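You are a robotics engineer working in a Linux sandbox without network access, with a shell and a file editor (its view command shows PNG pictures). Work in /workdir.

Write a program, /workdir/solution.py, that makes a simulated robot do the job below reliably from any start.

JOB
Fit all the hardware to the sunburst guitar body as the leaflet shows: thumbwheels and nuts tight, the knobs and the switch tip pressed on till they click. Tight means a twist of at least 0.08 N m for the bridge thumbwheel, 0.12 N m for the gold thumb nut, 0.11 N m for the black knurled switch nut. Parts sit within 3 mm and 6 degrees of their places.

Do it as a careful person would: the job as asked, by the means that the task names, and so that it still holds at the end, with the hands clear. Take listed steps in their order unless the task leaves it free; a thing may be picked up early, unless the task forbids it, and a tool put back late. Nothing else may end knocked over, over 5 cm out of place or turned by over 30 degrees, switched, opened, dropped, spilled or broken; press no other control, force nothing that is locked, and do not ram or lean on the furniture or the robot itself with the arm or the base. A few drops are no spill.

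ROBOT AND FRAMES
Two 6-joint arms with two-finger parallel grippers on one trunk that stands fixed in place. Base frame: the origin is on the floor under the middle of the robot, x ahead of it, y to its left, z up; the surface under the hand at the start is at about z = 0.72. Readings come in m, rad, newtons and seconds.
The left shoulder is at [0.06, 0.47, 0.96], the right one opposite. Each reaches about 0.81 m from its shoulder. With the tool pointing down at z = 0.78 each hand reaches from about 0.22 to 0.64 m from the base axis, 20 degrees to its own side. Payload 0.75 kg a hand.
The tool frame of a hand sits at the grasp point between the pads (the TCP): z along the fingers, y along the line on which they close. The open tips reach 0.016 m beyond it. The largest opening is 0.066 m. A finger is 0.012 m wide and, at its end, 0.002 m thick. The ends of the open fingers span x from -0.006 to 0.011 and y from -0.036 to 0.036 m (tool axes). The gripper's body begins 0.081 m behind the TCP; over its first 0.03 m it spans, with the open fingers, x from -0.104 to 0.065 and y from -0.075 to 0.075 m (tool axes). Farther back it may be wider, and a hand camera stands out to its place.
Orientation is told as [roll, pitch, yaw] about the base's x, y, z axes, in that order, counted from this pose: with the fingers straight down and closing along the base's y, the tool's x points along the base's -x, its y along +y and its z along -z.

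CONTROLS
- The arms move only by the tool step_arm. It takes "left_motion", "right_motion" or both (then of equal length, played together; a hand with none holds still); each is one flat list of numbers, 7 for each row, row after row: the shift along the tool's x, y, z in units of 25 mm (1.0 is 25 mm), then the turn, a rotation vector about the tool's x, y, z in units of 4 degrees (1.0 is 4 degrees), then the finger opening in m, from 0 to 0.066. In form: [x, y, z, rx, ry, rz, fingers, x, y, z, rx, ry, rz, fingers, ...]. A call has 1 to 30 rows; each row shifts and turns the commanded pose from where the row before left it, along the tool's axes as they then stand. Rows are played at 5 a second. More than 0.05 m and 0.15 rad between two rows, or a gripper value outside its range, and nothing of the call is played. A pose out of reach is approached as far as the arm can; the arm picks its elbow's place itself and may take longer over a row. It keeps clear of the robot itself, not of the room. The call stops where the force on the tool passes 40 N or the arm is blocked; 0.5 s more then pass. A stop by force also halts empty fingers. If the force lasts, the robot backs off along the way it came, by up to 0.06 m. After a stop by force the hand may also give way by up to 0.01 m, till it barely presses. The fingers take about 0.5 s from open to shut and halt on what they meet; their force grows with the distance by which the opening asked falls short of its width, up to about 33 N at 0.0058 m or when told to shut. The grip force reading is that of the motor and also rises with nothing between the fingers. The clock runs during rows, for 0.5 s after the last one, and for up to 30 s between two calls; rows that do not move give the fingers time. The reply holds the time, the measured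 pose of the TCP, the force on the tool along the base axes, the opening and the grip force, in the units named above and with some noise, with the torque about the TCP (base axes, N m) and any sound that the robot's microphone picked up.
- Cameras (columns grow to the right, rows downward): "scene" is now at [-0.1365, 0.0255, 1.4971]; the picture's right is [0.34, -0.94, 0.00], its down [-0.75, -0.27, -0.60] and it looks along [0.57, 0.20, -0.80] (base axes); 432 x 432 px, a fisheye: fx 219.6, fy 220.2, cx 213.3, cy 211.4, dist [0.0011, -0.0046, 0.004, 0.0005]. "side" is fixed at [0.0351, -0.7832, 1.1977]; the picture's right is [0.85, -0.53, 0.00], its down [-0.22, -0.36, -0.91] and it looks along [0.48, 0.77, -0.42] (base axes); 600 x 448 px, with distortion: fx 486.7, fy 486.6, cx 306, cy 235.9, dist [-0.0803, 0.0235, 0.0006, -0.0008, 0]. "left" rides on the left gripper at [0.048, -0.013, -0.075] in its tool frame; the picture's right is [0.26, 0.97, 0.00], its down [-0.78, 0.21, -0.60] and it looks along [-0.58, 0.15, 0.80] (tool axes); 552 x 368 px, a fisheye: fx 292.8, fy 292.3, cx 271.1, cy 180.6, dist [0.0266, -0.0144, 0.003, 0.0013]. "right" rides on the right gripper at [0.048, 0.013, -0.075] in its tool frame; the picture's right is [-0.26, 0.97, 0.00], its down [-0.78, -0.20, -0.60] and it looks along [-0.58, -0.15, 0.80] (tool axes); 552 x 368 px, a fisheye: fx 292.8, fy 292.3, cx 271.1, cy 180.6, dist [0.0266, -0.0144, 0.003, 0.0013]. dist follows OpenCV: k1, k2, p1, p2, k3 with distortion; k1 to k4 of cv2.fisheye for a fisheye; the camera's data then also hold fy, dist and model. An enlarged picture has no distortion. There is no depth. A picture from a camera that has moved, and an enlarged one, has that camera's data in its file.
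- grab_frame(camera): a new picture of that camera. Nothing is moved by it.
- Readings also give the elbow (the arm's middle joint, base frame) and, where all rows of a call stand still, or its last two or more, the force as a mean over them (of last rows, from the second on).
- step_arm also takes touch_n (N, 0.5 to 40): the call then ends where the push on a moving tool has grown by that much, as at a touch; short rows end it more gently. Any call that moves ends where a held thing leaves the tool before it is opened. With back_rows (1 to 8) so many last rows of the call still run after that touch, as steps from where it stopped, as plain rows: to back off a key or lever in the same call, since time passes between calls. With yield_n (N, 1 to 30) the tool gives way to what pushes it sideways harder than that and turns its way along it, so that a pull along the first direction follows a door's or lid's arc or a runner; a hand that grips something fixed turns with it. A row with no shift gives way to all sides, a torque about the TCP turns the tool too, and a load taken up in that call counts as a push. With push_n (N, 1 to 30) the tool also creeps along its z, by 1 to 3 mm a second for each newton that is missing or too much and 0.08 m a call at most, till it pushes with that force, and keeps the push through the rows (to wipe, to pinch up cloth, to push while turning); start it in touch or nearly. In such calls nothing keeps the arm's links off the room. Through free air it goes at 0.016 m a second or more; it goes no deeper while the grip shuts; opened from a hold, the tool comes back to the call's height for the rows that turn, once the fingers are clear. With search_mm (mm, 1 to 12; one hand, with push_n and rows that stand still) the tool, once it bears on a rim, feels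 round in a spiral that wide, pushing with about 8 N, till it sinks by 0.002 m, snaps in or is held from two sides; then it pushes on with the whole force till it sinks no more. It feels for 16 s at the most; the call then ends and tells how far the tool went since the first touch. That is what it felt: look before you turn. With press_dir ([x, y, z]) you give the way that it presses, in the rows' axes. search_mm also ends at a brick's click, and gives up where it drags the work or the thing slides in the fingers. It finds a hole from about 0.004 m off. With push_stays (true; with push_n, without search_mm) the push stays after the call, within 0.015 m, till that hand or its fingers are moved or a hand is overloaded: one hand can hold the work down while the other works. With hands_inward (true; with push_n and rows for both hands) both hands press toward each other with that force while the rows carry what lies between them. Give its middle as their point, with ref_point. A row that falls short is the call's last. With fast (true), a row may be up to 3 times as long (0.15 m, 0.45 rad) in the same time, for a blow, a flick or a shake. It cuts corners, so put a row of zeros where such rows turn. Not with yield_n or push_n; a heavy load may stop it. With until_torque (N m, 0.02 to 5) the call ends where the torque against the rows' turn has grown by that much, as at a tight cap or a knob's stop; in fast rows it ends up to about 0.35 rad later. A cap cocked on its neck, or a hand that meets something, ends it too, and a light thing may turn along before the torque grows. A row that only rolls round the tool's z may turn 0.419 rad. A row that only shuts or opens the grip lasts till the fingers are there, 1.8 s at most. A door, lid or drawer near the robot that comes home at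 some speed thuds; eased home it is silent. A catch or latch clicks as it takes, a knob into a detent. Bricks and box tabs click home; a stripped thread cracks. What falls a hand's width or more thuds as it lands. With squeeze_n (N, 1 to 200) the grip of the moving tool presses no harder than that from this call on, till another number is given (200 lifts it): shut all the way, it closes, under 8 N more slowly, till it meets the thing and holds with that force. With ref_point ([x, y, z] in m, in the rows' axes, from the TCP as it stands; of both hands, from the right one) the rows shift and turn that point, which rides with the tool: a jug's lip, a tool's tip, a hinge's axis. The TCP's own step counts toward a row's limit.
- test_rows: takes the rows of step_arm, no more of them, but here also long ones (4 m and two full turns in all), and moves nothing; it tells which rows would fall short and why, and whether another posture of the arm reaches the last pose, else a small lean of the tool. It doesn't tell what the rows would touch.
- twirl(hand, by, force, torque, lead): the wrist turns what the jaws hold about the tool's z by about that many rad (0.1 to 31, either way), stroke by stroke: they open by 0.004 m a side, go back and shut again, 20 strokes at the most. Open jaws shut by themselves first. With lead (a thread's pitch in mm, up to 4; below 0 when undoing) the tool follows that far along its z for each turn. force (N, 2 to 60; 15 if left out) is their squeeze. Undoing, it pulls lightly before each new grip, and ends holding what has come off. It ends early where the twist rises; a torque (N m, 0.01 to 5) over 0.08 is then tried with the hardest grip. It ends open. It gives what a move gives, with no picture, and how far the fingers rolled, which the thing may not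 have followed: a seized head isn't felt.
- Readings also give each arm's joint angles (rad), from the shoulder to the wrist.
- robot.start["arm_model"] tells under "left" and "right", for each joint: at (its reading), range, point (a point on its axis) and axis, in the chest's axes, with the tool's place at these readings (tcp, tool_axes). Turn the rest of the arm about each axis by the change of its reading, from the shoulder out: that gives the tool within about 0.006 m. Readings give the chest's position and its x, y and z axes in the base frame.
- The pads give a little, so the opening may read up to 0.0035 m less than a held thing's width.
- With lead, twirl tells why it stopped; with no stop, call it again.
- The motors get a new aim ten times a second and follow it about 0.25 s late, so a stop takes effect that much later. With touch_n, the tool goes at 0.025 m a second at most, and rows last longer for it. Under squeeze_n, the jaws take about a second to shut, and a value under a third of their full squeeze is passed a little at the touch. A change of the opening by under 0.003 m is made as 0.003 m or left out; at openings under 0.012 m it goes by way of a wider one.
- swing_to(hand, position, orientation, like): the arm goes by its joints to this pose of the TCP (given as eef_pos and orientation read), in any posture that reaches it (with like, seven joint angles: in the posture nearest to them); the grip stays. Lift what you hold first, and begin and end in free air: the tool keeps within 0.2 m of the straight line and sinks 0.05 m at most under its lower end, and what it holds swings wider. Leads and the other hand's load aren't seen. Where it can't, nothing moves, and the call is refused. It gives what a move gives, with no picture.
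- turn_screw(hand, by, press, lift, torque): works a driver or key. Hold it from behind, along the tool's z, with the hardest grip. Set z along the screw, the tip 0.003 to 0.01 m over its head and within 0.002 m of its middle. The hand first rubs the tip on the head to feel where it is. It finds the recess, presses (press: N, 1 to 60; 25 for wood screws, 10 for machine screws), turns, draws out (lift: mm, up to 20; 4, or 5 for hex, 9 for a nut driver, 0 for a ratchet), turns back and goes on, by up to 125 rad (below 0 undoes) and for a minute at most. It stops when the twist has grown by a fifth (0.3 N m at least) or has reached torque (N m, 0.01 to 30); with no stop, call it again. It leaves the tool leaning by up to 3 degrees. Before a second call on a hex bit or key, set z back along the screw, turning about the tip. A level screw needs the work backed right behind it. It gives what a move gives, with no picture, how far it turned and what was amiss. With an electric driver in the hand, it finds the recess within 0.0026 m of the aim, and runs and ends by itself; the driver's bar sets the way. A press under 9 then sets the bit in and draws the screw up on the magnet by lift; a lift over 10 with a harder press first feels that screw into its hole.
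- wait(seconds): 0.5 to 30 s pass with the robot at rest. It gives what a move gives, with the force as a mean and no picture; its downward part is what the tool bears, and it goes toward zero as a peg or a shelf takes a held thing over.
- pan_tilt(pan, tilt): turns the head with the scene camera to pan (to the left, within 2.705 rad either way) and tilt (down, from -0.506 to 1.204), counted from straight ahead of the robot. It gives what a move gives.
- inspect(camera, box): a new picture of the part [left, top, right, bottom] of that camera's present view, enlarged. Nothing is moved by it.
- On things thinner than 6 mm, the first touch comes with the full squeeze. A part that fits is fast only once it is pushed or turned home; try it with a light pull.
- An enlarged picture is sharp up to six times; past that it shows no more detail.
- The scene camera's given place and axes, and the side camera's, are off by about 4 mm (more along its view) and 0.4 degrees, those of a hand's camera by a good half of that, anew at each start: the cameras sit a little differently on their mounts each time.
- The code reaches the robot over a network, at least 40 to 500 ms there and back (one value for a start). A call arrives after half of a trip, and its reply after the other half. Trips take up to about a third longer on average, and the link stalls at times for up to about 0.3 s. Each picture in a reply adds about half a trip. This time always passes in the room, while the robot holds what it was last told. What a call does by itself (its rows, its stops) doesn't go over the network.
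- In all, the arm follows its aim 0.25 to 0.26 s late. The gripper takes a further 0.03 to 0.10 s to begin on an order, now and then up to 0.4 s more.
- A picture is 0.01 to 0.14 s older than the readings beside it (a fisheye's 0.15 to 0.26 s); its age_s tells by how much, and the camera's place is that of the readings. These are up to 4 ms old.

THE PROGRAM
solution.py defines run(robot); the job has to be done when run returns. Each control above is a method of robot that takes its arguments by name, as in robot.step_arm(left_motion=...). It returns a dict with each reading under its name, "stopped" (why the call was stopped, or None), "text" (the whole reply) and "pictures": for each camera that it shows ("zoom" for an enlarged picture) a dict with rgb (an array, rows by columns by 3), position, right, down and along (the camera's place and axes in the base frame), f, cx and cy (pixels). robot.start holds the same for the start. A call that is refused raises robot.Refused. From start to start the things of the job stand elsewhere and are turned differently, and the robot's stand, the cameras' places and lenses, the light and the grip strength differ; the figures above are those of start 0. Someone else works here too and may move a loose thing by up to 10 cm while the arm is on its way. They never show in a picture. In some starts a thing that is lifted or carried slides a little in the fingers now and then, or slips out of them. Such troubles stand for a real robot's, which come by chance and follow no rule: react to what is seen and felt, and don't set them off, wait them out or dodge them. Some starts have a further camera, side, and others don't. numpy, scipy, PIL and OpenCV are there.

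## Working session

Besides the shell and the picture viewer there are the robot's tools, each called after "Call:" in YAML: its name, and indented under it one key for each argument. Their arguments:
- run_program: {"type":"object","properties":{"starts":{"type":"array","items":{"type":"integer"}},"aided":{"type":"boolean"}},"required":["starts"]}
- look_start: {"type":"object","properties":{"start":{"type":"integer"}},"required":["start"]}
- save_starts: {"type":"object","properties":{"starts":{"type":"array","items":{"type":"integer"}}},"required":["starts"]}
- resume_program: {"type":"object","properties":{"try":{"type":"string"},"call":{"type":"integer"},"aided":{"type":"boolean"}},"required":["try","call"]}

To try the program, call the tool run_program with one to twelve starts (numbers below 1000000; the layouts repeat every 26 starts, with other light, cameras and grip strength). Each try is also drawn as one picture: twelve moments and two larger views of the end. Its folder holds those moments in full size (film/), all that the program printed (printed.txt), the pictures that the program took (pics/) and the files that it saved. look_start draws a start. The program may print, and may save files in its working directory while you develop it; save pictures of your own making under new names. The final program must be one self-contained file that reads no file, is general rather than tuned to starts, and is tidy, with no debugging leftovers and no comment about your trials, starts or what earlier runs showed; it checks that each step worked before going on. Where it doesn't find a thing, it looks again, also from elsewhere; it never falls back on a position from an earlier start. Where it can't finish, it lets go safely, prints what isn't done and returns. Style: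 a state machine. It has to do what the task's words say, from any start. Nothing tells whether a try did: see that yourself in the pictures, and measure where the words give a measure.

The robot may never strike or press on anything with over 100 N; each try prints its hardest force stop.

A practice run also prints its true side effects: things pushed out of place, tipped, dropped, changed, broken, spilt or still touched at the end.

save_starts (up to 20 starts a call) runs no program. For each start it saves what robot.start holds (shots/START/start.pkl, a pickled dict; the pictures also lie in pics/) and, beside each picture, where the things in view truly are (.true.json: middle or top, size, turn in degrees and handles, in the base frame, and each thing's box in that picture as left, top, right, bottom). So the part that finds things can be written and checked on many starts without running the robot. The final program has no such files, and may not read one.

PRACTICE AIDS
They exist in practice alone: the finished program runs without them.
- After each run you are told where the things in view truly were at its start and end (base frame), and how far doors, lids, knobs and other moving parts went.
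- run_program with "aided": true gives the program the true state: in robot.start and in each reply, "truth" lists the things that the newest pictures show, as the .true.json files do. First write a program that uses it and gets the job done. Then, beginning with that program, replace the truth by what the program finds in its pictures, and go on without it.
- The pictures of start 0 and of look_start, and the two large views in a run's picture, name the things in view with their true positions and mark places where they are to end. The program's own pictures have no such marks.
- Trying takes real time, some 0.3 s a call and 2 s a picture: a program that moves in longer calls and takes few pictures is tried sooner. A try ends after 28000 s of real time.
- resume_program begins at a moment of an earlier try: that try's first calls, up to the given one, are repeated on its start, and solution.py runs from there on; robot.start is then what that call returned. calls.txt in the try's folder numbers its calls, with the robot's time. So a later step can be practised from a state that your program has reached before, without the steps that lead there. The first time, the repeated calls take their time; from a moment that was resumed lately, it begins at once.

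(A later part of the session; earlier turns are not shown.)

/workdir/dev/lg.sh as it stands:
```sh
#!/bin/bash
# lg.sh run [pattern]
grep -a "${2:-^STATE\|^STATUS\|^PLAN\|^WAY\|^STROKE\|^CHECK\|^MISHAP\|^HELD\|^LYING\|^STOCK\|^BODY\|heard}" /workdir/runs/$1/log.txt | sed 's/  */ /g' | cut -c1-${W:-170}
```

```bash
cd /workdir && cat src/j_plan.py
```

```text
# ---------------------------------------------------------------- planning grasps

REACH, HOVER, STOP_COST, BLOCKED = 0.598, 0.03, 3.0, 20.0
JOINT_MARGINS = np.array([0.1, 0.025, 0.05, 0.1, 0.1, 0.1])
TILTS = np.array([0, 8, 15, 22, 28, 34, 40, 46, 52, -10, -20, -28, -35]) * DEG
SIDE_TILTS = np.r_[48, 55, 61, 75:150:7.5, -45:-150:-7.5] * DEG
SKEWS = (0, -16, 16, -30, 30)
HAND_BODY = Shape()
HAND_BODY.solid(box_core(86, 75, (-18, 0)), 0, -125, -76)
HAND_CORNERS = np.array([(x, y, z) for x in np.linspace(-104, 68, 5) for y in (-75, 0, 75) for z in (-76, -125)]) * MM
HAND_OUTLINE = np.array([(x, side * y, z) for side in (-1, 1) for x, y, z in (
    (-60, 76, -76), (66, 76, -76), (-114, 72, -115), (40, 72, -115), (-55, 0, -190), (55, 0, -190),
    (-39, 39, -190), (39, 39, -190), (0, 55, -190), (3, 36, 16))]) * MM


@functools.lru_cache(maxsize=80)
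def finger_points(gap):
    """Points on the fingers, their tips a gap (mm) apart."""
    sections, points = np.array(FINGER)[::-1], []
    for z in (16, 13, 10, 6, 1, -5, -13, -24, -33, -42, -60):
        low, high, inner, outer = (np.interp(z, sections[:, 0], column) for column in sections[:, 1:].T)
        for y in (inner, outer) if z < 16 else (outer,):
            points += [(x, side * (y + gap / 2), z) for side in (-1, 1)
                       for x in np.linspace(low, high, 4 if z > 0 else 6)]
    return np.array(points) * MM


class Grasp:
    """A way to hold a part: the tool's pose in the part's frame, the width between the fingers, a handicap.

    Only an exact grasp serves to fit the part. One that squares may be made askew: the fingers turn the part.
    """

    def __init__(self, tool, width, handicap=0.0, exact=True, squares=False):
        self.tool, self.width, self.handicap, self.exact, self.squares = tool, width, handicap, exact, squares


def skewed_width(kind, skew):
    return kind.grip_width / np.cos(skew) + 12 * MM * abs(np.tan(skew))


@functools.lru_cache(maxsize=None)
def grasps_of(kind):
    """Grasps from above; for a long part also off its middle, for one that can lie also by its side or its ends."""
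    grasps, width = [], kind.grip_width
    for tilt in TILTS:
        x, beyond = 3.2 + 5 * np.clip(tilt / (38 * DEG), -1, 1), max(0, tilt / DEG - 38) / 10
        corner = max((8.2 - x) * math.sin(tilt), (x + 1.8) * math.sin(-tilt))
        tool = hand_pose((beyond * MM, 0, kind.grip_low + corner * MM), 0, tilt) @ shift(-x * MM, 0, -16 * MM)
        grasps.append(Grasp(tool, width, exact=tilt > -15 * DEG or not kind.slender, squares=not kind.round))
        for along in () if kind.round else (-12, 12, -23):
            grasps.append(Grasp(shift(along * MM) @ tool, width, abs(along) / 12, abs(along) < 15))
        for side in (-1, 1) if kind.name == "pickup ring" and tilt > 10 * DEG else ():
            grasps.append(Grasp(pose(rot_z(side * math.pi / 2), (40.1 * MM, 0, 0)) @ tool, 8.4 * MM, 2, False))
    for tilt in SIDE_TILTS if len(kind.leans) > 1 else ():
        depth = min(kind.half[0] - 1.5 * MM, 5.5 * MM) - 5 * MM * abs(math.cos(tilt))
        exact = abs(tilt) < 70 * DEG and not kind.slender
        height = kind.grip_low + 5 * MM * abs(math.sin(tilt)) if abs(tilt) < 70 * DEG else min(kind.height / 2, 8.5 * MM)
        tool = hand_pose((depth * np.sign(tilt), 0, height), 0, tilt) @ shift(-3.2 * MM, 0, -16 * MM)
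        grasps.append(Grasp(tool, width, 0.3, exact))
    for side in (-1, 1) if len(kind.leans) > 1 else ():
        tool = hand_pose((min(kind.half[0] - 1.5 * MM, 5.5 * MM), 0, kind.height / 2), 0, math.pi / 2)
        grasps.append(Grasp(tool @ pose(rot_z(side * math.pi / 2)) @ shift(-3.2 * MM, 0, -16 * MM), kind.height, 2, False))
    return grasps


def pushers_of(kind):
    """Ways of resting the fingertips, a little apart and leaning sideways, astride the top of a part."""
    return [Grasp(hand_pose((-2.4 * MM * math.sin(tilt), 0, kind.height - (5 - 3.9 * math.cos(tilt)) * MM), 0, tilt)
                  @ pose(rot_z(side * math.pi / 2)) @ shift(-3.2 * MM, 0, -16 * MM), 0.0)
            for tilt in TILTS[:8] for side in (-1, 1)]


def spins(kind, T, picking):
    """The poses of a part that look alike or, if picking, lie askew to those; their slopes and their skews."""
    if not kind.round:
        turns, skews = np.array([(turn, skew * DEG) for turn in (0, math.pi) for skew in SKEWS if picking or not skew]).T
        return np.array([T @ pose(rot_z(turn)) for turn in turns + skews]), 0 * skews, skews
    level = math.atan2(T[2, 1], T[2, 0])
    poses = np.array([T @ pose(rot_z(level + turn * DEG)) for turn in range(0, 360, 15)])
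    poses = poses[abs(poses[:, 2, 1]) < 0.28]
    return poses, abs(poses[:, 2, 1]), np.zeros(len(poses))


def posture_costs(arm, T):
    """How awkward poses of the tool are for an arm; infinite where they are out of its reach."""
    chain, joints = arm.chain, arm.joints_for(T)
    stretch = np.maximum(chain.stretch(T), chain.stretch(raised(T, HOVER)))
    spare = (np.minimum(joints - chain.range[:, 0], chain.range[:, 1] - joints) / JOINT_MARGINS).min(-1)
    tilt = np.arccos(np.clip(-T[..., 2, 2], -1, 1)) / DEG
    unsteady = 0.25 / (1 - (np.minimum(stretch, REACH) / (chain.upper + chain.fore)) ** 2)
    cost = (tilt / 25) ** 2 + 0.1 * joints[..., 5] ** 2 + np.maximum(0, unsteady - 1.25) + np.maximum(0, 3 - spare)
    return np.where((0.2 < stretch) & (stretch < REACH) & (spare > 1) & (joints[..., 4] > 0.3) & (tilt < 64), cost, np.inf)


def meets_robot(arm, T):
    """Whether the robot would refuse a pose of the tool as too near its own body."""
    read = arm.chain.forward(arm.joints_for(T))
    points = carry(read, HAND_OUTLINE)
    return read[0, 3] - arm.chain.hand * read[0, 2] < 0.205 or ((points[:, 0] < 0.18) & (points[:, 2] < 0.88)).any()


class Room:
    """What a hand has to keep clear of near a point."""

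    def __init__(self, world, point, but=None):
        self.world, self.things, rim = world, Solids(), np.pad(BODY_OUTLINE * MM, ((0, 0), (0, 1)))
        points = [carry(world.body(), np.vstack([world.fittings.edges[::12, :3], rim]))]
        if np.linalg.norm(point - world.body()[:3, 3]) < 0.3:
            self.things.add(world.fittings.solids, world.body())
        for part in world.parts:
            T = world.pose_of(part)
            if part is not but:
                points.append(carry(T, part.kind.skin[::12]))
                if np.linalg.norm(T[:3, 3] - point) < 0.07 + part.kind.radius:
                    self.things.add([part.kind.hull], T)
        self.points = np.vstack(points)
        self.bulk = Solids().add(HAND_BODY.solids, np.eye(4))

    def cost(self, arm, T, gap):
        """Nothing where the hand has plenty of room, much where it touches a thing, infinite where it cannot be.

        A pose like one in which something went wrong costs more, so that the next try is made in another way.
        """
        fingers, corners = carry(T, finger_points(round(gap / MM))), carry(T, HAND_CORNERS)
        points = np.vstack([fingers, corners])
        heights = points[:, 2] - self.world.support(points, 1)
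        brushes = heights.min() < 0.2 * MM
        x, _, z = carry(inv(self.world.board()), points).T
        if (brushes and (points[:, 2] - self.world.support(points, -2)).min() < -1.5 * MM
                or (x - 0.4 * z).max() > LEAFLET_FOOT or T[0, 3] < 0.42 and meets_robot(arm, T)):
            return math.inf
        bulk = min(heights[len(fingers):].min(), self.bulk.distance(carry(inv(T), self.points)).min()) / MM
        room = self.things.distance(fingers).min() / MM
        snags = sum(math.exp(-np.square(apart(T, snag) / np.repeat((0.04, 0.45), 3)).sum()) for snag in self.world.snags)
        cramped = (max(0, 5 - room) ** 2 + max(0, 12 - bulk)) / 8 + min(2.5 * snags, 8)
        return cramped + BLOCKED * ((room < 0.3) + 0.5 * brushes + 2 * (bulk < 0))


class Hold:
    """An arm's grasp on a part in one pose: its cost, the fingers' opening, their skew, and the ends of a stroke."""

    def __init__(self, cost=math.inf, arm=None, grasp=None, pose=None, gap=None, skew=0.0, bearings=None):
        self.cost, self.arm, self.grasp, self.pose = cost, arm, grasp, pose
        self.gap, self.skew, self.bearings = gap, skew, bearings


class Stop:
    """A pose in which a part lies or is to lie, in the frame of the board or the body."""

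    def __init__(self, world, part, parent, local, step=None):
        self.world, self.kind, self.parent, self.local, self.step = world, part.kind, parent, local, step
        self.room, self.to_go = Room(world, self.pose()[:3, 3], part), 0.0 if step else math.inf

    def pose(self):
        return self.world.frame(self.parent) @ self.local

    def holds(self, arm, grasps, picking=False):
        """The best hold on the part here for each grasp, with its pose in the same frame as this stop's."""
        poses, slopes, skews = spins(self.kind, self.pose(), picking)
        costs = posture_costs(arm, poses @ np.array([grasp.tool for grasp in grasps])[:, None])
        holds = []
        for grasp, row in zip(grasps, (2 if self.step else 1) * costs + 8 * slopes + 6 * abs(skews)):
            row[(skews != 0) & (not grasp.squares)] = math.inf
            if self.step and not grasp.exact or row.min() == math.inf:
                holds.append(Hold())
            elif self.step and self.step.pitch:
                holds.append(self.stroke(arm, grasp))
            else:
                holds.append(self.hold(arm, grasp, poses, skews, row))
        return holds

    def hold(self, arm, grasp, poses, skews, costs):
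        best = Hold()
        for i in np.argsort(costs):
            width = skewed_width(self.kind, skews[i]) if skews[i] else grasp.width
            for rank, spare in enumerate((6,) if self.step else (12, 7)):
                gap = min(width + spare * MM, OPEN)
                if costs[i] + 0.8 * rank < best.cost - 0.05 and gap > width + 5 * MM:
                    cost = costs[i] + 0.8 * rank + self.room.cost(arm, poses[i] @ grasp.tool, gap)
                    if cost < best.cost:
                        best = Hold(cost, arm, grasp, inv(self.world.frame(self.parent)) @ poses[i], gap, skews[i])
        return best

    def stroke(self, arm, grasp):
        """The hold at the start of the best stroke by which a grasp can tighten the part: long, but not awkward."""
        bearings, gap = np.arange(360, -360, -6) * DEG, grasp.width + 8 * MM
        tools = self.world.body() @ np.array([pose(rot_z(bearing), self.local[:3, 3]) for bearing in bearings[:60]]) @ grasp.tool
        costs = np.tile([cost + (self.room.cost(arm, T, gap) if cost < math.inf else 0)
                         for T, cost in zip(tools, posture_costs(arm, tools))], 2)
        best, run = [], []
        for i, cost in enumerate(costs):
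            run = run + [i] if cost < BLOCKED else []
            best = max(best, run, key=len)
        if len(best) < 5:
            return Hold()
        price = lambda run: 0.9 * costs[run].mean() + 0.6 * costs[run].max() + 0.3 * self.step.turns * 60 / (len(run) - 1)
        best = min((best[trim:len(best) - trim] for trim in range(max(0, len(best) - 48) // 2, (len(best) - 3) // 2)), key=price)
        first, last = bearings[best[0]], bearings[best[-1]]
        return Hold(price(best), arm, grasp, pose(rot_z(first), self.local[:3, 3]), gap, 0.0, (first, last))


def free_places(world, part, parent, points, poses, count):
    """Stops for a part at the first few points, well apart, where one of its poses finds level and empty ground."""
    kind, frame, stops, used = part.kind, world.frame(parent), [], []
    taken = Solids().add(world.fittings.solids, world.body())
    for other in world.parts:
        if other is not part:
            taken.add([other.kind.hull], world.pose_of(other))
    hole = carry(world.body(), np.r_[JACK_HOLE, 0] * MM)
    footprint = outline(box_core(*(kind.half - kind.half[1]) / MM), kind.radius / MM if kind.round else kind.half[1] / MM, 6)
    footprint = np.c_[np.vstack([footprint[:, :2], (0, 0)]), np.ones(len(footprint) + 1)] * MM
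    for point in points:
        if len(used) < count and all(np.linalg.norm(point - other) > 0.03 for other in used):
            before = len(stops)
            for turn, leaning in poses:
                spots = carry(frame @ pose(rot_z(turn), point), footprint)
                middle = spots[-1] + (spots - spots[-1]) * (1.0 if kind.round else 0.7)
                level = min(world.support(middle + step).min() for step in ball(np.zeros(3), 8 * MM)) > frame[2, 3] - MM
                if level and taken.distance(spots).min() > 13 * MM and np.linalg.norm(spots - hole, axis=1).min() > 15 * MM:
                    stops.append(Stop(world, part, parent, resting(kind, point, turn, leaning)))
            used += [point] * (len(stops) > before)
    return stops


class Route:
    """The ways of bringing a part to its place: straight, or by setting it down for another hand or grasp."""

    def __init__(self, world, arms, part, step):
        self.world, self.arms, self.part, self.grasps = world, arms, part, grasps_of(part.kind)
        self.goal = Stop(world, part, "body", step.place(step.release), step)
        self.stops, self.table = [self.goal], {}

    def costs(self, arm, stop, picking=False):
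        """For each grasp, the cost of setting the part down at a stop, or of picking it up there."""
        key = arm, stop, picking and not self.part.kind.round
        if key not in self.table:
            self.table[key] = np.array([hold.cost for hold in stop.holds(arm, self.grasps, picking)])
        return self.table[key]

    def onward(self, arm, but=None):
        """For each grasp, the cost from holding the part in it to having it fitted."""
        costs = [self.costs(arm, stop) + stop.to_go for stop in self.stops if stop is not but]
        return np.min(costs, 0) + [grasp.handicap for grasp in self.grasps]

    def add_stops(self):
        """Adds places on the body that both arms reach, and places on the board in front of the nearer arm."""
        world, kind, T = self.world, self.part.kind, self.world.pose_of(self.part)
        away = lambda parent, grid, arm: np.linalg.norm((carry(world.frame(parent), grid) - arm.chain.shoulder)[:, :2], axis=1)
        upright = [(turn * DEG, 0.0) for turn in ((0,) if kind.round else (0, 20, -20, 40, -40, 65, -65, 90))]
        grid = np.mgrid[-150:151:10, -200:201:10, 0:1].reshape(3, -1).T * MM
        grid = grid[depth_in_body(grid[:, :2] / MM) > 22]
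        grid = grid[np.argsort(np.max([away("body", grid, arm) for arm in self.arms], 0))]
        self.stops += free_places(world, self.part, "body", grid, upright, 4)
        arm = min(self.arms, key=lambda arm: abs(arm.chain.shoulder[1] - T[1, 3]))
        grid = np.mgrid[-150:151:12, 270:431:12, 0:1].reshape(3, -1).T * (MM, math.copysign(MM, arm.chain.shoulder[1]), 0)
        grid = grid[np.argsort(abs(away("board", grid, arm) - 0.4) + 0.5 * abs(abs(grid[:, 1]) - 0.35))]
        lying = [(turn * DEG, kind.leans[1]) for turn in range(0, 360, 60) if lean(T) > 0.8 and len(kind.leans) > 1]
        self.stops += free_places(world, self.part, "board", grid, upright + lying, 2)
        for stop in self.stops[1:] * 3:
            stop.to_go = STOP_COST + min((self.onward(arm, stop) + self.costs(arm, stop, True)).min() for arm in self.arms)

    def first_hold(self):
        """The hold by which to pick the part up, or None."""
        start = Stop(self.world, self.part, self.part.parent, self.part.local)
        holds = [hold for arm in self.arms for hold in start.holds(arm, self.grasps, True)]
        total = lambda: np.concatenate([self.onward(arm) for arm in self.arms]) + [hold.cost for hold in holds]
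        if total().min() > STOP_COST + 2 and len(self.stops) == 1:
            self.add_stops()
        self.cost = total().min()  #D
        return holds[total().argmin()] if total().min() < math.inf else None

    def next_stop(self, arm, grasp, set_down=False):
        """Where an arm that has the part in a grasp should take it, and the hold there; None if there is nowhere."""
        if len(self.stops) == 1 and (set_down or self.goal.holds(arm, [grasp])[0].cost > BLOCKED):
            self.add_stops()
        ways = [(stop, stop.holds(arm, [grasp])[0]) for stop in self.stops[set_down:]]
        ways = [(stop, hold) for stop, hold in ways if hold.cost < math.inf]
        return min(ways, key=lambda way: way[1].cost + min(way[0].to_go, 1e3), default=None)
```

```bash
cd /workdir && dmesg 2>/dev/null | tail -5; free -m; for s in 19 22; do tail -3 runs/028_start$s/log.txt | cut -c1-200; ls runs/028_start$s; done; echo; echo == 15; dev/lg.sh 028_start15 | awk '/STATE PLAN tailpiece/{f=1} f&&n++<45'
```

```text
               total        used        free      shared  buff/cache   available
Mem:            3984         418        3424          13         428        3565
Swap:              0           0           0
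  update 366 doubt 1.66 part 0.75/1012 by [ 0. -0. -0.] [ 0.1 -0.  -0. ]
STATUS xyz [ 0.2  0.9 34. ] axis [-0.2  0.2] yaw -60.2 q 0.707
L t 1987 rows 1 miss [ 0.8 -0.2  0.2  2.9  3.   3.7] F [-3.4  5.   0.6] Mz -0.06 gap 22.8 grip 25.9   
log.txt
o
pics
printed.txt
solution.py
v
picture 432 left 293 
  update 432 doubt 3.02 hw 0.62/1973 body 0.73/703 fit 0.61/66 by [0.3 0.1 0.1] [-0. -0. -0.]
picture 433 left 690 
log.txt
o
pics
printed.txt
solution.py
v

== 15
STATE PLAN tailpiece tries 0 real 1373 cpu 44.6 pic 126
PLAN none [ 132.2 -325.2 0.4]
STATE SEARCH tailpiece tries 1 real 1374 cpu 45.3 pic 126
STOCK 20 amber knob boa [-180 -376 -3] 29 q0.77; switch tip boa [ 15 -262 5] 89 q0.80; bridge boa [ 54 -305 1] 0 q0.56; black pickup boa [ 19 286 1] 0 q0.55
STATE PLAN tailpiece tries 1 real 1404 cpu 47.6 pic 130
PLAN none [ 132.4 -325.5 0.3]
STATE SEARCH tailpiece tries 2 real 1405 cpu 48.2 pic 130
STOCK 20 amber knob boa [-180 -376 -3] 29 q0.77; bridge boa [ 54 -305 1] 0 q0.55; switch tip boa [ 15 -262 5] 89 q0.70; black pickup boa [ 19 286 1] 0 q0.55
STATE PLAN tailpiece tries 2 real 1427 cpu 50.6 pic 134
PLAN none [ 132.5 -325.5 0.3]
STATE SEARCH tailpiece tries 3 real 1427 cpu 51.2 pic 134
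STOCK 20 amber knob boa [-180 -376 -3] 29 q0.77; switch tip boa [ 15 -262 5] 89 q0.81; bridge boa [ 54 -305 1] 0 q0.55; black pickup boa [ 19 286 1] 0 q0.55
STATE PLAN tailpiece tries 3 real 1450 cpu 53.6 pic 138
PLAN none [ 132. -325.5 0.3]
STATE SEARCH tailpiece tries 4 real 1450 cpu 54.3 pic 138
STOCK 20 amber knob boa [-180 -376 -3] 29 q0.77; switch tip boa [ 15 -262 5] 89 q0.79; bridge boa [ 54 -305 1] 0 q0.55; black pickup boa [ 19 286 1] 0 q0.55
STATE PLAN tailpiece tries 4 real 1474 cpu 56.6 pic 142
PLAN none [ 132.2 -325.5 0.3]
STATE SEARCH tailpiece tries 5 real 1474 cpu 57.3 pic 142
STOCK 20 amber knob boa [-180 -376 -3] 29 q0.77; switch tip boa [ 15 -262 5] 89 q0.77; bridge boa [ 54 -305 2] 0 q0.56; black pickup boa [ 19 286 1] 0 q0.55
STATE PLAN tailpiece tries 5 real 1498 cpu 59.1 pic 146
PLAN none [ 132.2 -325.3 0.4]
STATE SEARCH tailpiece tries 6 real 1498 cpu 59.8 pic 146
STOCK 20 amber knob boa [-180 -376 -3] 29 q0.77; switch tip boa [ 15 -262 5] 89 q0.73; bridge boa [ 54 -305 2] 0 q0.54; black pickup boa [ 19 286 1] 0 q0.55
STATE PLAN tailpiece tries 6 real 1521 cpu 62.4 pic 150
PLAN none [ 132.1 -325.7 0.3]
STATE SEARCH tailpiece tries 7 real 1522 cpu 63.2 pic 150
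STOCK 20 amber knob boa [-180 -376 -3] 29 q0.77; switch tip boa [ 15 -262 5] 89 q0.75; bridge boa [ 54 -305 2] 0 q0.56; black pickup boa [ 19 286 1] 0 q0.55
STATE PLAN tailpiece tries 7 real 1547 cpu 65.5 pic 154
PLAN none [ 132. -325.3 0.4]
STATE SEARCH tailpiece tries 8 real 1548 cpu 66.3 pic 154
STOCK 20 amber knob boa [-180 -376 -3] 29 q0.77; switch tip boa [ 15 -262 5] 89 q0.79; bridge boa [ 54 -305 2] 0 q0.57; black pickup boa [ 19 286 1] 0 q0.55
STATE PLAN tailpiece tries 8 real 1569 cpu 68 pic 158
PLAN none [ 132.1 -325.4 0.3]
STATE SEARCH tailpiece tries 9 real 1569 cpu 68.7 pic 158
STOCK 20 amber knob boa [-180 -376 -3] 29 q0.77; switch tip boa [ 15 -262 5] 89 q0.76; bridge boa [ 54 -305 2] 0 q0.55; black pickup boa [ 19 286 1] 0 q0.55
STATE PLAN tailpiece tries 9 real 1590 cpu 71.1 pic 162
PLAN none [ 132.2 -325.4 0.3]
STATE SEARCH tailpiece tries 10 real 1591 cpu 71.8 pic 162
STOCK 20 amber knob boa [-180 -376 -3] 29 q0.77; switch tip boa [ 15 -262 5] 89 q0.79; bridge boa [ 54 -305 2] 0 q0.56; black pickup boa [ 19 286 1] 0 q0.55
STATE PLAN tailpiece tries 10 real 1611 cpu 73.7 pic 166
PLAN none [ 132.1 -325.5 0.3]
STATE SEARCH tailpiece tries 11 real 1612 cpu 74.4 pic 166
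STOCK 20 amber knob boa [-180 -376 -3] 29 q0.77; switch tip boa [ 15 -262 4] 89 q0.76; bridge boa [ 54 -305 2] 0 q0.56; black pickup boa [ 19 286 1] 0 q0.55
STATE PLAN tailpiece tries 11 real 1632 cpu 76.7 pic 170
```

```bash
cd /workdir && for s in 15 21 23 25; do dev/lg.sh 028_start$s '^STOCK' | head -1 | cut -c1-400; W=900 dev/lg.sh 028_start$s '^STOCK' | head -1; done; cat src/h_find.py src/i_survey.py
```

```text
STOCK 20 amber knob boa [-180 -376 -3] 29 q0.77; black pickup boa [ 19 286 1] 0 q0.55; switch tip boa [ 16 -264 5] 89 q0.65
STOCK 20 amber knob boa [-180 -376 -3] 29 q0.77; black pickup boa [ 19 286 1] 0 q0.55; switch tip boa [ 16 -264 5] 89 q0.65
STOCK 19 amber knob boa [-180 -372 -4] 30 q0.80; switch tip boa [ -68 -392 5] 89 q0.82; cream pickup boa [ 97 318 1] 2 q0.57; amber knob boa [ 114 -272 0] 0 q0.56; black 
STOCK 19 amber knob boa [-180 -372 -4] 30 q0.80; switch tip boa [ -68 -392 5] 89 q0.82; cream pickup boa [ 97 318 1] 2 q0.57; amber knob boa [ 114 -272 0] 0 q0.56; black knob boa [-127 -321 0] 3 q0.55; switch nut boa [ -9 -318 0] 0 q0.57
STOCK 20 switch tip boa [ 121 -275 5] 89 q0.75; bridge boa [ 95 -310 0] 0 q0.55; black knob boa [ -85 -458 3] 86 q0.62; jack boa [ 5 -419 0] 0 q0.58; black knob boa [ 6 -
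STOCK 20 switch tip boa [ 121 -275 5] 89 q0.75; bridge boa [ 95 -310 0] 0 q0.55; black knob boa [ -85 -458 3] 86 q0.62; jack boa [ 5 -419 0] 0 q0.58; black knob boa [ 6 -338 0] 1 q0.60
STOCK 19 black knob boa [ -1 -459 3] 86 q0.80; switch tip boa [ -5 -341 5] 89 q0.81; jack boa [ 46 -408 0] 0 q0.62; cream pickup boa [115 315 1] 0 q0.52; thumb nut boa [-
STOCK 19 black knob boa [ -1 -459 3] 86 q0.80; switch tip boa [ -5 -341 5] 89 q0.81; jack boa [ 46 -408 0] 0 q0.62; cream pickup boa [115 315 1] 0 q0.52; thumb nut boa [-157 -456 -1] 90 q0.60


# ---------------------------------------------------------------- finding parts

SURE = 0.56


def at_rest(T, sideways, turn):
    """The covariance, in its own axes, of a part that rests at T on something level."""
    level = np.kron(np.eye(2), T[:3, :3])
    return level.T @ spread(np.array([1, 1, 0.15]) * sideways, np.array([0.1, 0.1, 1]) * turn) @ level


class Tile:
    """A view to search for parts in, with its camera's place on the board and what hides things from it."""

    def __init__(self, world, view):
        self.world, self.view = world, view
        self.place = inv(world.board()) @ world.eye(view)
        self.screens = world.screens(view, parts=[part for part in world.parts if part.fitted])
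        self.screens.add(world.body_solids, world.seen_from(view, "body"), -1.5 * MM)

    def eye(self):
        return self.world.board() @ self.place


class Plan:
    """A tile redrawn as if from straight above, with 1 mm to the pixel at one height."""

    def __init__(self, tile, height, size=340):
        self.tile, eye, view = tile, tile.eye(), tile.view
        down, ray = pose(np.diag([1.0, -1.0, -1.0]), eye[:3, 3]), eye[:3, :3] @ view.rays(view.size / 2)
        self.centre = eye[:3, 3] + ray * (height - eye[2, 3]) / ray[2]
        middle = carry(inv(down), self.centre) / MM
        origin = size / 2 - middle[:2]
        grid = np.dstack([*(np.indices((size, size))[::-1] - origin[:, None, None]), np.full((size, size), middle[2])])
        uv = view.project(grid @ (inv(eye) @ down)[:3, :3].T)
        self.view = View({"rgb": sample(view.smooth, uv, cv2.BORDER_REPLICATE), "f": middle[2], "cx": origin[0],
                          "cy": origin[1], "right": down[:3, 0], "down": down[:3, 1], "along": down[:3, 2],
                          "position": eye[:3, 3]}, "plan")
        points = carry(down, grid.reshape(-1, 3) * MM)
        ground = np.float32(tile.world.support(points).reshape(size, size) - height)
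        self.view.pixel_map("edges", 0)[cv2.morphologyEx(ground, cv2.MORPH_GRADIENT, np.ones((7, 7))) > 0] *= 0.25
        backdrop = cv2.medianBlur(np.uint8(np.clip(self.view.smooth, 0, 255)), 51)
        off = (self.view.pixel_map("features", 0) - features(np.float32(backdrop))) / np.float32((0.09, 0.17, 0.13))
        self.foreground = 0.6 - np.exp(-0.5 * dot(off, off))
        on_table = (points[:, 0] > NEAR_EDGE) & (abs(carry(inv(tile.world.board()), points)[:, 0]) < TABLE_HALF)
        self.free = np.uint8(view.inside(uv, 10) & (abs(ground) < 0.016) & on_table.reshape(size, size))

    def occupy(self, kind, T):
        rim = cv2.convexHull(np.int32(self.view.project(carry(inv(self.view.read) @ T, kind.corners))))
        cv2.fillConvexPoly(self.free, rim, 0)

    def likeness(self, kind, T, level):
        """How well a part's edges and colours fit, for each shift of it from a pose at the centre."""
        view = self.view
        sight, T = Sight(view, kind.shape, None), inv(view.read) @ T
        _, uv, normal, length, _ = sight.edges(T)
        spots, area, colours = sight.patches(T)
        weights = np.c_[normal[:, 0] ** 2 - normal[:, 1] ** 2, 2 * normal.prod(1)] * (length / length.sum())[:, None]
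        layers = [(view.pixel_map("edges", level)[..., i], uv, weights[:, i]) for i in (0, 1)]
        layers += [(view.pixel_map(c, level), view.project(spots[colours == c]), 0.6 * area[colours == c] / area.sum())
                   for c in set(colours)]
        if kind.round:
            layers.append((self.foreground, view.project(spots), 0.4 * area / area.sum()))
        half, total = int((1.3 * kind.radius / MM + 8) / 2 ** level), 0.0
        for image, uv, weight in layers:
            kernel = np.zeros((2 * half + 1,) * 2, np.float32)
            cell = np.clip(np.round((uv - view.size / 2) / 2 ** level).astype(int) + half, 0, 2 * half)
            np.add.at(kernel, (cell[:, 1], cell[:, 0]), weight)
            total = total + cv2.filter2D(image, -1, kernel, borderType=cv2.BORDER_CONSTANT)
        return total

    def rough_poses(self, kind, leaning):
        """The poses at which a part with this lean fits best."""
        level = 0 if kind.round else 1
        turns = np.arange(0, 180, 6) if level else np.arange(0, 360, 15) if math.sin(leaning) > 0.5 else [0]
        poses = [resting(kind, self.centre, turn * DEG, leaning) for turn in turns]
        scores = np.array([self.likeness(kind, T, level) for T in poses])
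        best = scores.max(0) * self.free[::2 ** level, ::2 ** level]
        for _ in range(3 + 4 * kind.round):
            row, column = np.unravel_index(best.argmax(), best.shape)
            if best[row, column] < 0.36:
                break
            T = poses[scores[:, row, column].argmax()]
            step = (np.array([column, row]) * 2 ** level - self.view.size / 2) * (1, -1)
            yield shift(*(step * (self.view.read[2, 3] - T[2, 3] - kind.height) / self.view.focus)) @ T
            cv2.circle(best, (int(column), int(row)), int(kind.half[1] / MM * (0.5 if leaning else 1.5)) // 2 ** level, 0, -1)


def resting(kind, point, turn, leaning):
    """A part's pose with its middle over a point of a level surface."""
    T = pose(rot_z(turn) @ rot_y(leaning), point) @ shift(*-kind.middle)
    return shift(z=point[2] - carry(T, kind.skin)[:, 2].min()) @ T


def rest_guesses(world, kind, T, eye):
    """Ways for a part that is seen about at T to rest there, each with its covariance."""
    top = carry(T, kind.middle) + UP * (kind.height / 2 if lean(T) < 1 else 0)
    bottom = carry(T, kind.skin)[:, 2].min()
    slid = lambda height: shift(*((eye - top) * (height - bottom) / (eye[2] - top[2]))) @ T
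    heights = world.support(np.vstack([carry(T, kind.corners), carry(T, kind.middle)]))
    poses = [slid(height) for height in np.unique(heights)]
    if kind.name == "washer":
        poses.append(slid(heights[-1] + PEG_HEIGHT * MM))
    if 1 < lean(T) < 2:
        poses += [turned_about(P, carry(P, kind.middle), UP * math.pi) for P in poses]
    guesses = [(P, at_rest(P, 1.5, 8 if kind.round else 4)) for P in poses]
    if lean(T) < 1 and 4 * MM < np.ptp(heights) < 20 * MM:
        uphill = unit((heights[:-1] - heights[:-1].mean()) @ carry(T, kind.corners) * (1, 1, 0))
        high = slid(heights.max())
        for angle in (14, 30) if kind.round else (8, 20):
            tipped = turned_about(high, carry(high, kind.middle), np.cross(uphill, UP) * angle * DEG)
            guesses.append((world.settled(kind, tipped), spread(1.5, 6)))
    return guesses


def spill(sight, kind, x):
    """How much of what surrounds a part's outline has the part's own colour."""
    T = sight.place(x)
    rim = cv2.convexHull(np.float32(sight.view.project(carry(T, kind.skin))))[:, 0]
    path = outline(rim[::1 + len(rim) // 12].astype(float), 2.5 * MM * sight.view.focus[0] / T[2, 3], 6.0)
    path = path[sight.view.inside(path[:, :2])]
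    if not len(path):
        return 0.0
    f = features(sample(sight.view.smooth, path[:, :2]))
    return np.average(np.maximum(colour_likeness(f, kind.colour) - colour_likeness(f, WOOD), 0), weights=path[:, 4])


def oddness(world, kind, T):
    """How unlikely it is that a part rests in a pose: sunk in, afloat, overhanging or off its foot."""
    points, middle = carry(T, kind.skin), carry(T, kind.middle)[None]
    sunk = (world.support(points, -3) - points[:, 2]).max() > 3.5 * MM
    afloat = (points[:, 2] - world.support(points, 3)).min() > 3.5 * MM
    overhanging = lean(T) < 4 * DEG and T[2, 3] - world.support(middle, 4)[0] > 5 * MM
    return 0.15 * (sunk or (afloat or overhanging) and kind.name != "washer") + kind.unusual(lean(T))


class Find:
    """A part fitted to the tiles that show it, and how well it explains them."""

    def __init__(self, tiles, kind, T, cov):
        self.kind, self.pose, sights, shown = kind, T, [], []
        for tile in tiles:
            seen, at = inv(tile.eye()) @ T, 6 + 2 * len(sights)
            if tile.view.inside(tile.view.project(seen[:3, 3]), -20):
                sight = Sight(tile.view, kind.shape, lambda x, seen=seen, at=at: shift(*x[at:at + 2]) @ seen @ nudge(x[:6]),
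                              tile.screens, 0.15 * MM)
                share = sight.edges(seen)[3].sum() / Sight(tile.view, kind.shape, None).edges(seen, -300)[3].sum()
                if share > 0.55:
                    sights.append(sight)
                    shown.append(share ** 2)
        self.views, self.quality, self.merit, self.examined = sum(shown), 0.0, -1.0, False
        if sights:
            prior = np.eye(6 + 2 * len(sights)) * (0.8 * MM) ** 2
            prior[:6, :6] = kind.visible(cov)
            x, _ = refine(sights, np.zeros(len(prior)), prior, None, (7, 4))
            fits = [sight.quality(x) - 0.6 * spill(sight, kind, x) for sight in sights]
            self.pose = T @ nudge(x[:6])
            self.quality = (np.dot(fits, shown) + 0.4 * 0.35) / (self.views + 0.4) - oddness(tiles[0].world, kind, self.pose)
            self.merit = (self.quality - 0.35) * kind.radius ** 0.4
            self.fits, self.sights, self.x = fits, sights, x  #D

    def overlaps(self, solids):
        inner = self.kind.middle + 0.6 * (np.vstack([self.kind.corners, self.kind.middle]) - self.kind.middle)
        return solids.distance(carry(self.pose, inner)).min() < 0


def best_set(finds, wanted):
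    """The finds that explain the most without overlapping, and without more of a kind than are wanted."""
    finds = sorted(finds, key=lambda find: -find.merit)
    hulls = [Solids().add([find.kind.hull], find.pose) for find in finds]
    clash = np.array([[find.overlaps(hull) for hull in hulls] for find in finds]).reshape(len(finds), len(finds))
    clash |= clash.T

    def greedy(chosen):
        for i, find in enumerate(finds):
            if sum(finds[j].kind is find.kind for j in chosen) < wanted[find.kind] and not clash[i, chosen].any():
                chosen.append(i)
        return chosen

    best = greedy([])
    for i, find in enumerate(finds):
        if i not in best and wanted[find.kind] > 0:
            other = greedy([i] + [j for j in best if not clash[i, j] and finds[j].kind is not find.kind])
            best = max(best, other, key=lambda chosen: sum(finds[j].merit for j in chosen))
    return [finds[i] for i in best]


def finds_of(kind, tiles, plans, thorough):
    """Fits a kind of part wherever a plan suggests it; if thorough, in every lean and after a finer search."""
    world, leans = tiles[0].world, sorted(kind.leans, key=kind.unusual)
    for leaning, plan in [(leaning, plan) for leaning in (leans if thorough else leans[:1]) for plan in plans]:
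        tile = plan.tile
        for T in plan.rough_poses(kind, leaning) if plan.free.mean() > 0.04 else ():
            if thorough and kind.round:
                seen = inv(tile.eye()) @ T
                sight = Sight(tile.view, kind.shape, lambda x: seen @ nudge(x), tile.screens)
                T = T @ nudge(search(sight, np.zeros(6), kind.visible(at_rest(T, 4 if leaning else 2.5, 10)), 0.6, 90))
            guesses = rest_guesses(world, kind, T, tile.eye()[:3, 3])
            if max(Find([tile], kind, *guess).quality for guess in guesses[:4]) > 0.33:
                find = max((Find(tiles, kind, *guess) for guess in guesses), key=lambda find: find.quality)
                for other in plans if find.quality > (0.76 if kind.radius < 0.02 else 0.58) and find.views > 1.3 else ():
                    other.occupy(kind, find.pose)
                yield find


def take_stock(world, tiles, kinds, thorough=False):
    """Searches tiles for some kinds of parts, and brings the world's loose parts up to date."""
    plans = [Plan(tile, frame[2, 3]) for tile in tiles for frame in (world.board(), world.body())]
    finds = []
    for part in world.loose():
        T = part.find.pose = world.pose_of(part)
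        again = Find(tiles, part.kind, T, at_rest(T, 1.5, 3))
        finds.append(again if again.views > 0.8 else part.find)
    for kind, T in [(part.kind, world.pose_of(part)) for part in world.parts if part.fitted] + [
            (find.kind, find.pose) for find in finds if find.kind not in kinds and find.quality > SURE]:
        for plan in plans:
            plan.occupy(kind, T)
    for kind in kinds:
        finds += finds_of(kind, tiles, plans, thorough)
    world.parts, world.tracked = [part for part in world.parts if part.fitted], None
    taken = Solids().add(world.fittings.solids, world.body(), 2 * MM)
    for part in world.parts:
        taken.add([part.kind.hull], world.pose_of(part))
    wanted = {kind: COUNTS[kind.name] - sum(part.kind is kind for part in world.parts) for kind in KINDS.values()}
    for find in best_set([find for find in finds if find.quality > 0.44 and not find.overlaps(taken)], wanted):
        parent = "body" if find.pose[2, 3] > world.body()[2, 3] - 0.02 else "board"
        world.parts.append(Part(find.kind, parent, inv(world.frame(parent)) @ find.pose, find))
    world.finds = finds  #D


def doubtful(world):
    """The kinds of which too few parts have been found for sure."""
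    sure = [part.kind for part in world.parts if part.fitted or part.find.quality > SURE]
    return [kind for kind in KINDS.values() if sure.count(kind) < COUNTS[kind.name]]


# ---------------------------------------------------------------- looking

def zoom_box(world, camera, eye, points, least=92, margin=1.15):
    """A square of a camera's picture that holds the points."""
    wide = world.wide[camera]
    uv = wide.project(carry(inv(eye), np.array(points)))
    low, high = uv.min(0), uv.max(0)
    side = int(np.clip(margin * (high - low).max(), least, wide.size.min()))
    corner = np.clip((low + high - side) / 2, 0, wide.size - side).astype(int)
    return [int(v) for v in (*corner, *(corner + side))]


def ball(centre, radius):
    return centre + radius * np.vstack([np.eye(3), -np.eye(3)])


class Head:
    def __init__(self, robot, world):
        self.robot, self.world = robot, world
        self.read = world.wide["scene"].read

    def turn_to(self, point):
        away = point - self.read[:3, 3]
        pan, tilt = math.atan2(away[1], away[0]), math.atan2(-away[2], math.hypot(*away[:2]))
        self.robot.pan_tilt(pan=float(pan), tilt=float(min(tilt, 1.2)))
        self.world.loosen("head", [0.3 * MM] * 3 + [0.15 * DEG] * 3)
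        return self.picture()

    def picture(self, points=None):
        if points is None:
            reply = self.robot.grab_frame(camera="scene")
        else:
            reply = self.robot.inspect(camera="scene", box=zoom_box(self.world, "scene", self.read, points, 72, 1.0))
        view = self.world.view(next(iter(reply["pictures"].values())), "scene")
        self.read = view.read
        keep_picture(view, self.world)  #D
        return view


def viewpoint(arm, point, distance, turn=0.0, tilt=0.0):
    """A pose in reach whose camera sees a point ahead of the fingers."""
    T = hand_pose(point, arm.bearing(point) + turn, tilt)
    T[:3, 3] -= T[:3, :3] @ (arm.world.mount[arm.side][:3, 3] + distance * unit(np.array([-0.3, 0, 1])))
    while arm.chain.stretch(T) > 0.57:
        T[:2, 3] += 0.01 * unit(arm.chain.shoulder[:2] - T[:2, 3])
    return T


def park_pose(arm):
    return hand_pose((0.33, math.copysign(0.62, arm.chain.shoulder[1]), 1.03), 0.0)


def calibrate(arm):
    """Learns an arm's joint offsets and its camera's mount from the fingers and the body."""
    world, own = arm.world, math.copysign(1, arm.chain.shoulder[1])
    seen, views = 0, []
    for place, distance, turn, tilt in (((0, 0.07), 0.34, 0, 0), ((-0.02, 0.05), 0.27, 70, -10),
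                                        ((0, 0.0), 0.24, -20, 28), ((-0.03, 0.1), 0.27, -80, -10),
                                        ((-0.05, 0.07), 0.25, 140, -20)):
        point = carry(world.body(), np.array([place[0], own * place[1], 0]))
        arm.play(arm.sweep(viewpoint(arm, point, distance, own * turn * DEG, tilt * DEG)), rest=1)
        seen += world.take_in(arm.picture())
        if not views:
            views.append(arm.picture([156, 50, 396, 290]))
            sights = [world.finger_sight(views[0])]
            world.update(sights)
            show(sights, world.x, "fingers")  #D
    trace(arm.side, "offsets", world.offsets(arm.side) / DEG, "mount", world.lens(arm.side)[:3, 3] / MM, world.x[world.at[arm.side, "mount"]] * 1e3, "board", world.x[world.at["board"]] * 1e3, "body", world.x[world.at["body"]] * 1e3)  #D
    return seen >= 3
```

```bash
cd /workdir && echo == 21; W=260 dev/lg.sh 028_start21 | awk '/STATE NEXT thumbwheel/{f=1} f&&/STATE PLAN tailpiece/{exit} f' | grep -v "^STOCK" | cut -c1-170 | head -90; W=900 dev/lg.sh 028_start21 '^STOCK' | sed -n '2,5p'
```

```text
== 21
STATE NEXT thumbwheel tries 3 real 1002 cpu 60.7 pic 68
STATE PLAN thumbwheel tries 0 real 1002 cpu 60.7 pic 68
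STATE SEARCH thumbwheel tries 1 real 1002 cpu 60.7 pic 68
STATE PLAN thumbwheel tries 1 real 1239 cpu 123 pic 92
PLAN thumbwheel right from board [-179.4 -326. 0.2] lean 90.1 cost 4.41 21.6 tilt 67.5 exact True skew 0 gap 25.1 arc 0
STATE PICK thumbwheel tries 2 real 1239 cpu 124 pic 92
LYING thumbwheel board True 0.516 [-0.5 -0.4 -0. -1.2 -8. 12.9]
STATE CARRY thumbwheel tries 2 real 1272 cpu 125 pic 96
HELD 17.5 [ 0.8 0.1 -0.3 -4.1 -1.7 -10. ] 0.574
WAY board 1.08 15.8 [ -28.5 -351.4 9.1]
STATE PLAN thumbwheel tries 2 real 1305 cpu 125 pic 99
PLAN thumbwheel right from board [ -28.5 -351.4 9.1] lean 90 cost 2.45 12.8 tilt 52 exact True skew 0 gap 30.1 arc 0
STATE PICK thumbwheel tries 3 real 1306 cpu 126 pic 99
LYING thumbwheel board True 0.45 [ 0.4 1.4 -1. 0.3 -0.2 -18.3]
MISHAP PICK the fingers do not get round the part
STATE RECOVER thumbwheel tries 4 real 1493 cpu 127 pic 105
MISHAP RECOVER stopped in row 1 (right hand): the force on the tool passed its limit at 40 N (the readings are from after the stop); the commanded pose is now the measure
STATE RECOVER thumbwheel tries 5 real 1500 cpu 127 pic 105
STATE SEARCH thumbwheel tries 6 real 1507 cpu 127 pic 105
STATE GIVE_UP thumbwheel tries 6 real 2162 cpu 262 pic 199
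STATE NEXT thumbwheel tries 0 real 2169 cpu 262 pic 199
STOCK 19 amber knob boa [-180 -372 -4] 30 q0.80; switch tip boa [ -68 -392 5] 89 q0.82; cream pickup boa [ 97 318 1] 2 q0.57; amber knob boa [ 114 -272 0] 0 q0.56; black knob boa [-127 -321 0] 3 q0.55; switch nut boa [ -9 -318 0] 0 q0.57
STOCK 19 amber knob boa [-180 -372 -4] 30 q0.80; switch tip boa [ -68 -392 5] 89 q0.82; cream pickup boa [ 97 318 1] 2 q0.57; amber knob boa [ 114 -272 0] 0 q0.56; black knob boa [-127 -321 0] 3 q0.55; switch nut boa [ -9 -318 0] 0 q0.57
STOCK 20 amber knob boa [-180 -372 -4] 30 q0.80; switch tip boa [ -68 -392 5] 89 q0.82; cream pickup boa [ 97 318 1] 2 q0.57; amber knob boa [ 114 -272 0] 0 q0.56; thumbwheel boa [-183 -325 -2] 7 q0.45
STOCK 20 amber knob boa [-181 -371 -5] 30 q0.85; switch tip boa [ -68 -392 5] 89 q0.82; cream pickup boa [ 97 318 1] 2 q0.57; amber knob boa [ 114 -272 0] 0 q0.56; black knob boa [-128 -321 -1] 0 q0.54; thumbwheel boa [-179 -326 0] 90 q0.45
```

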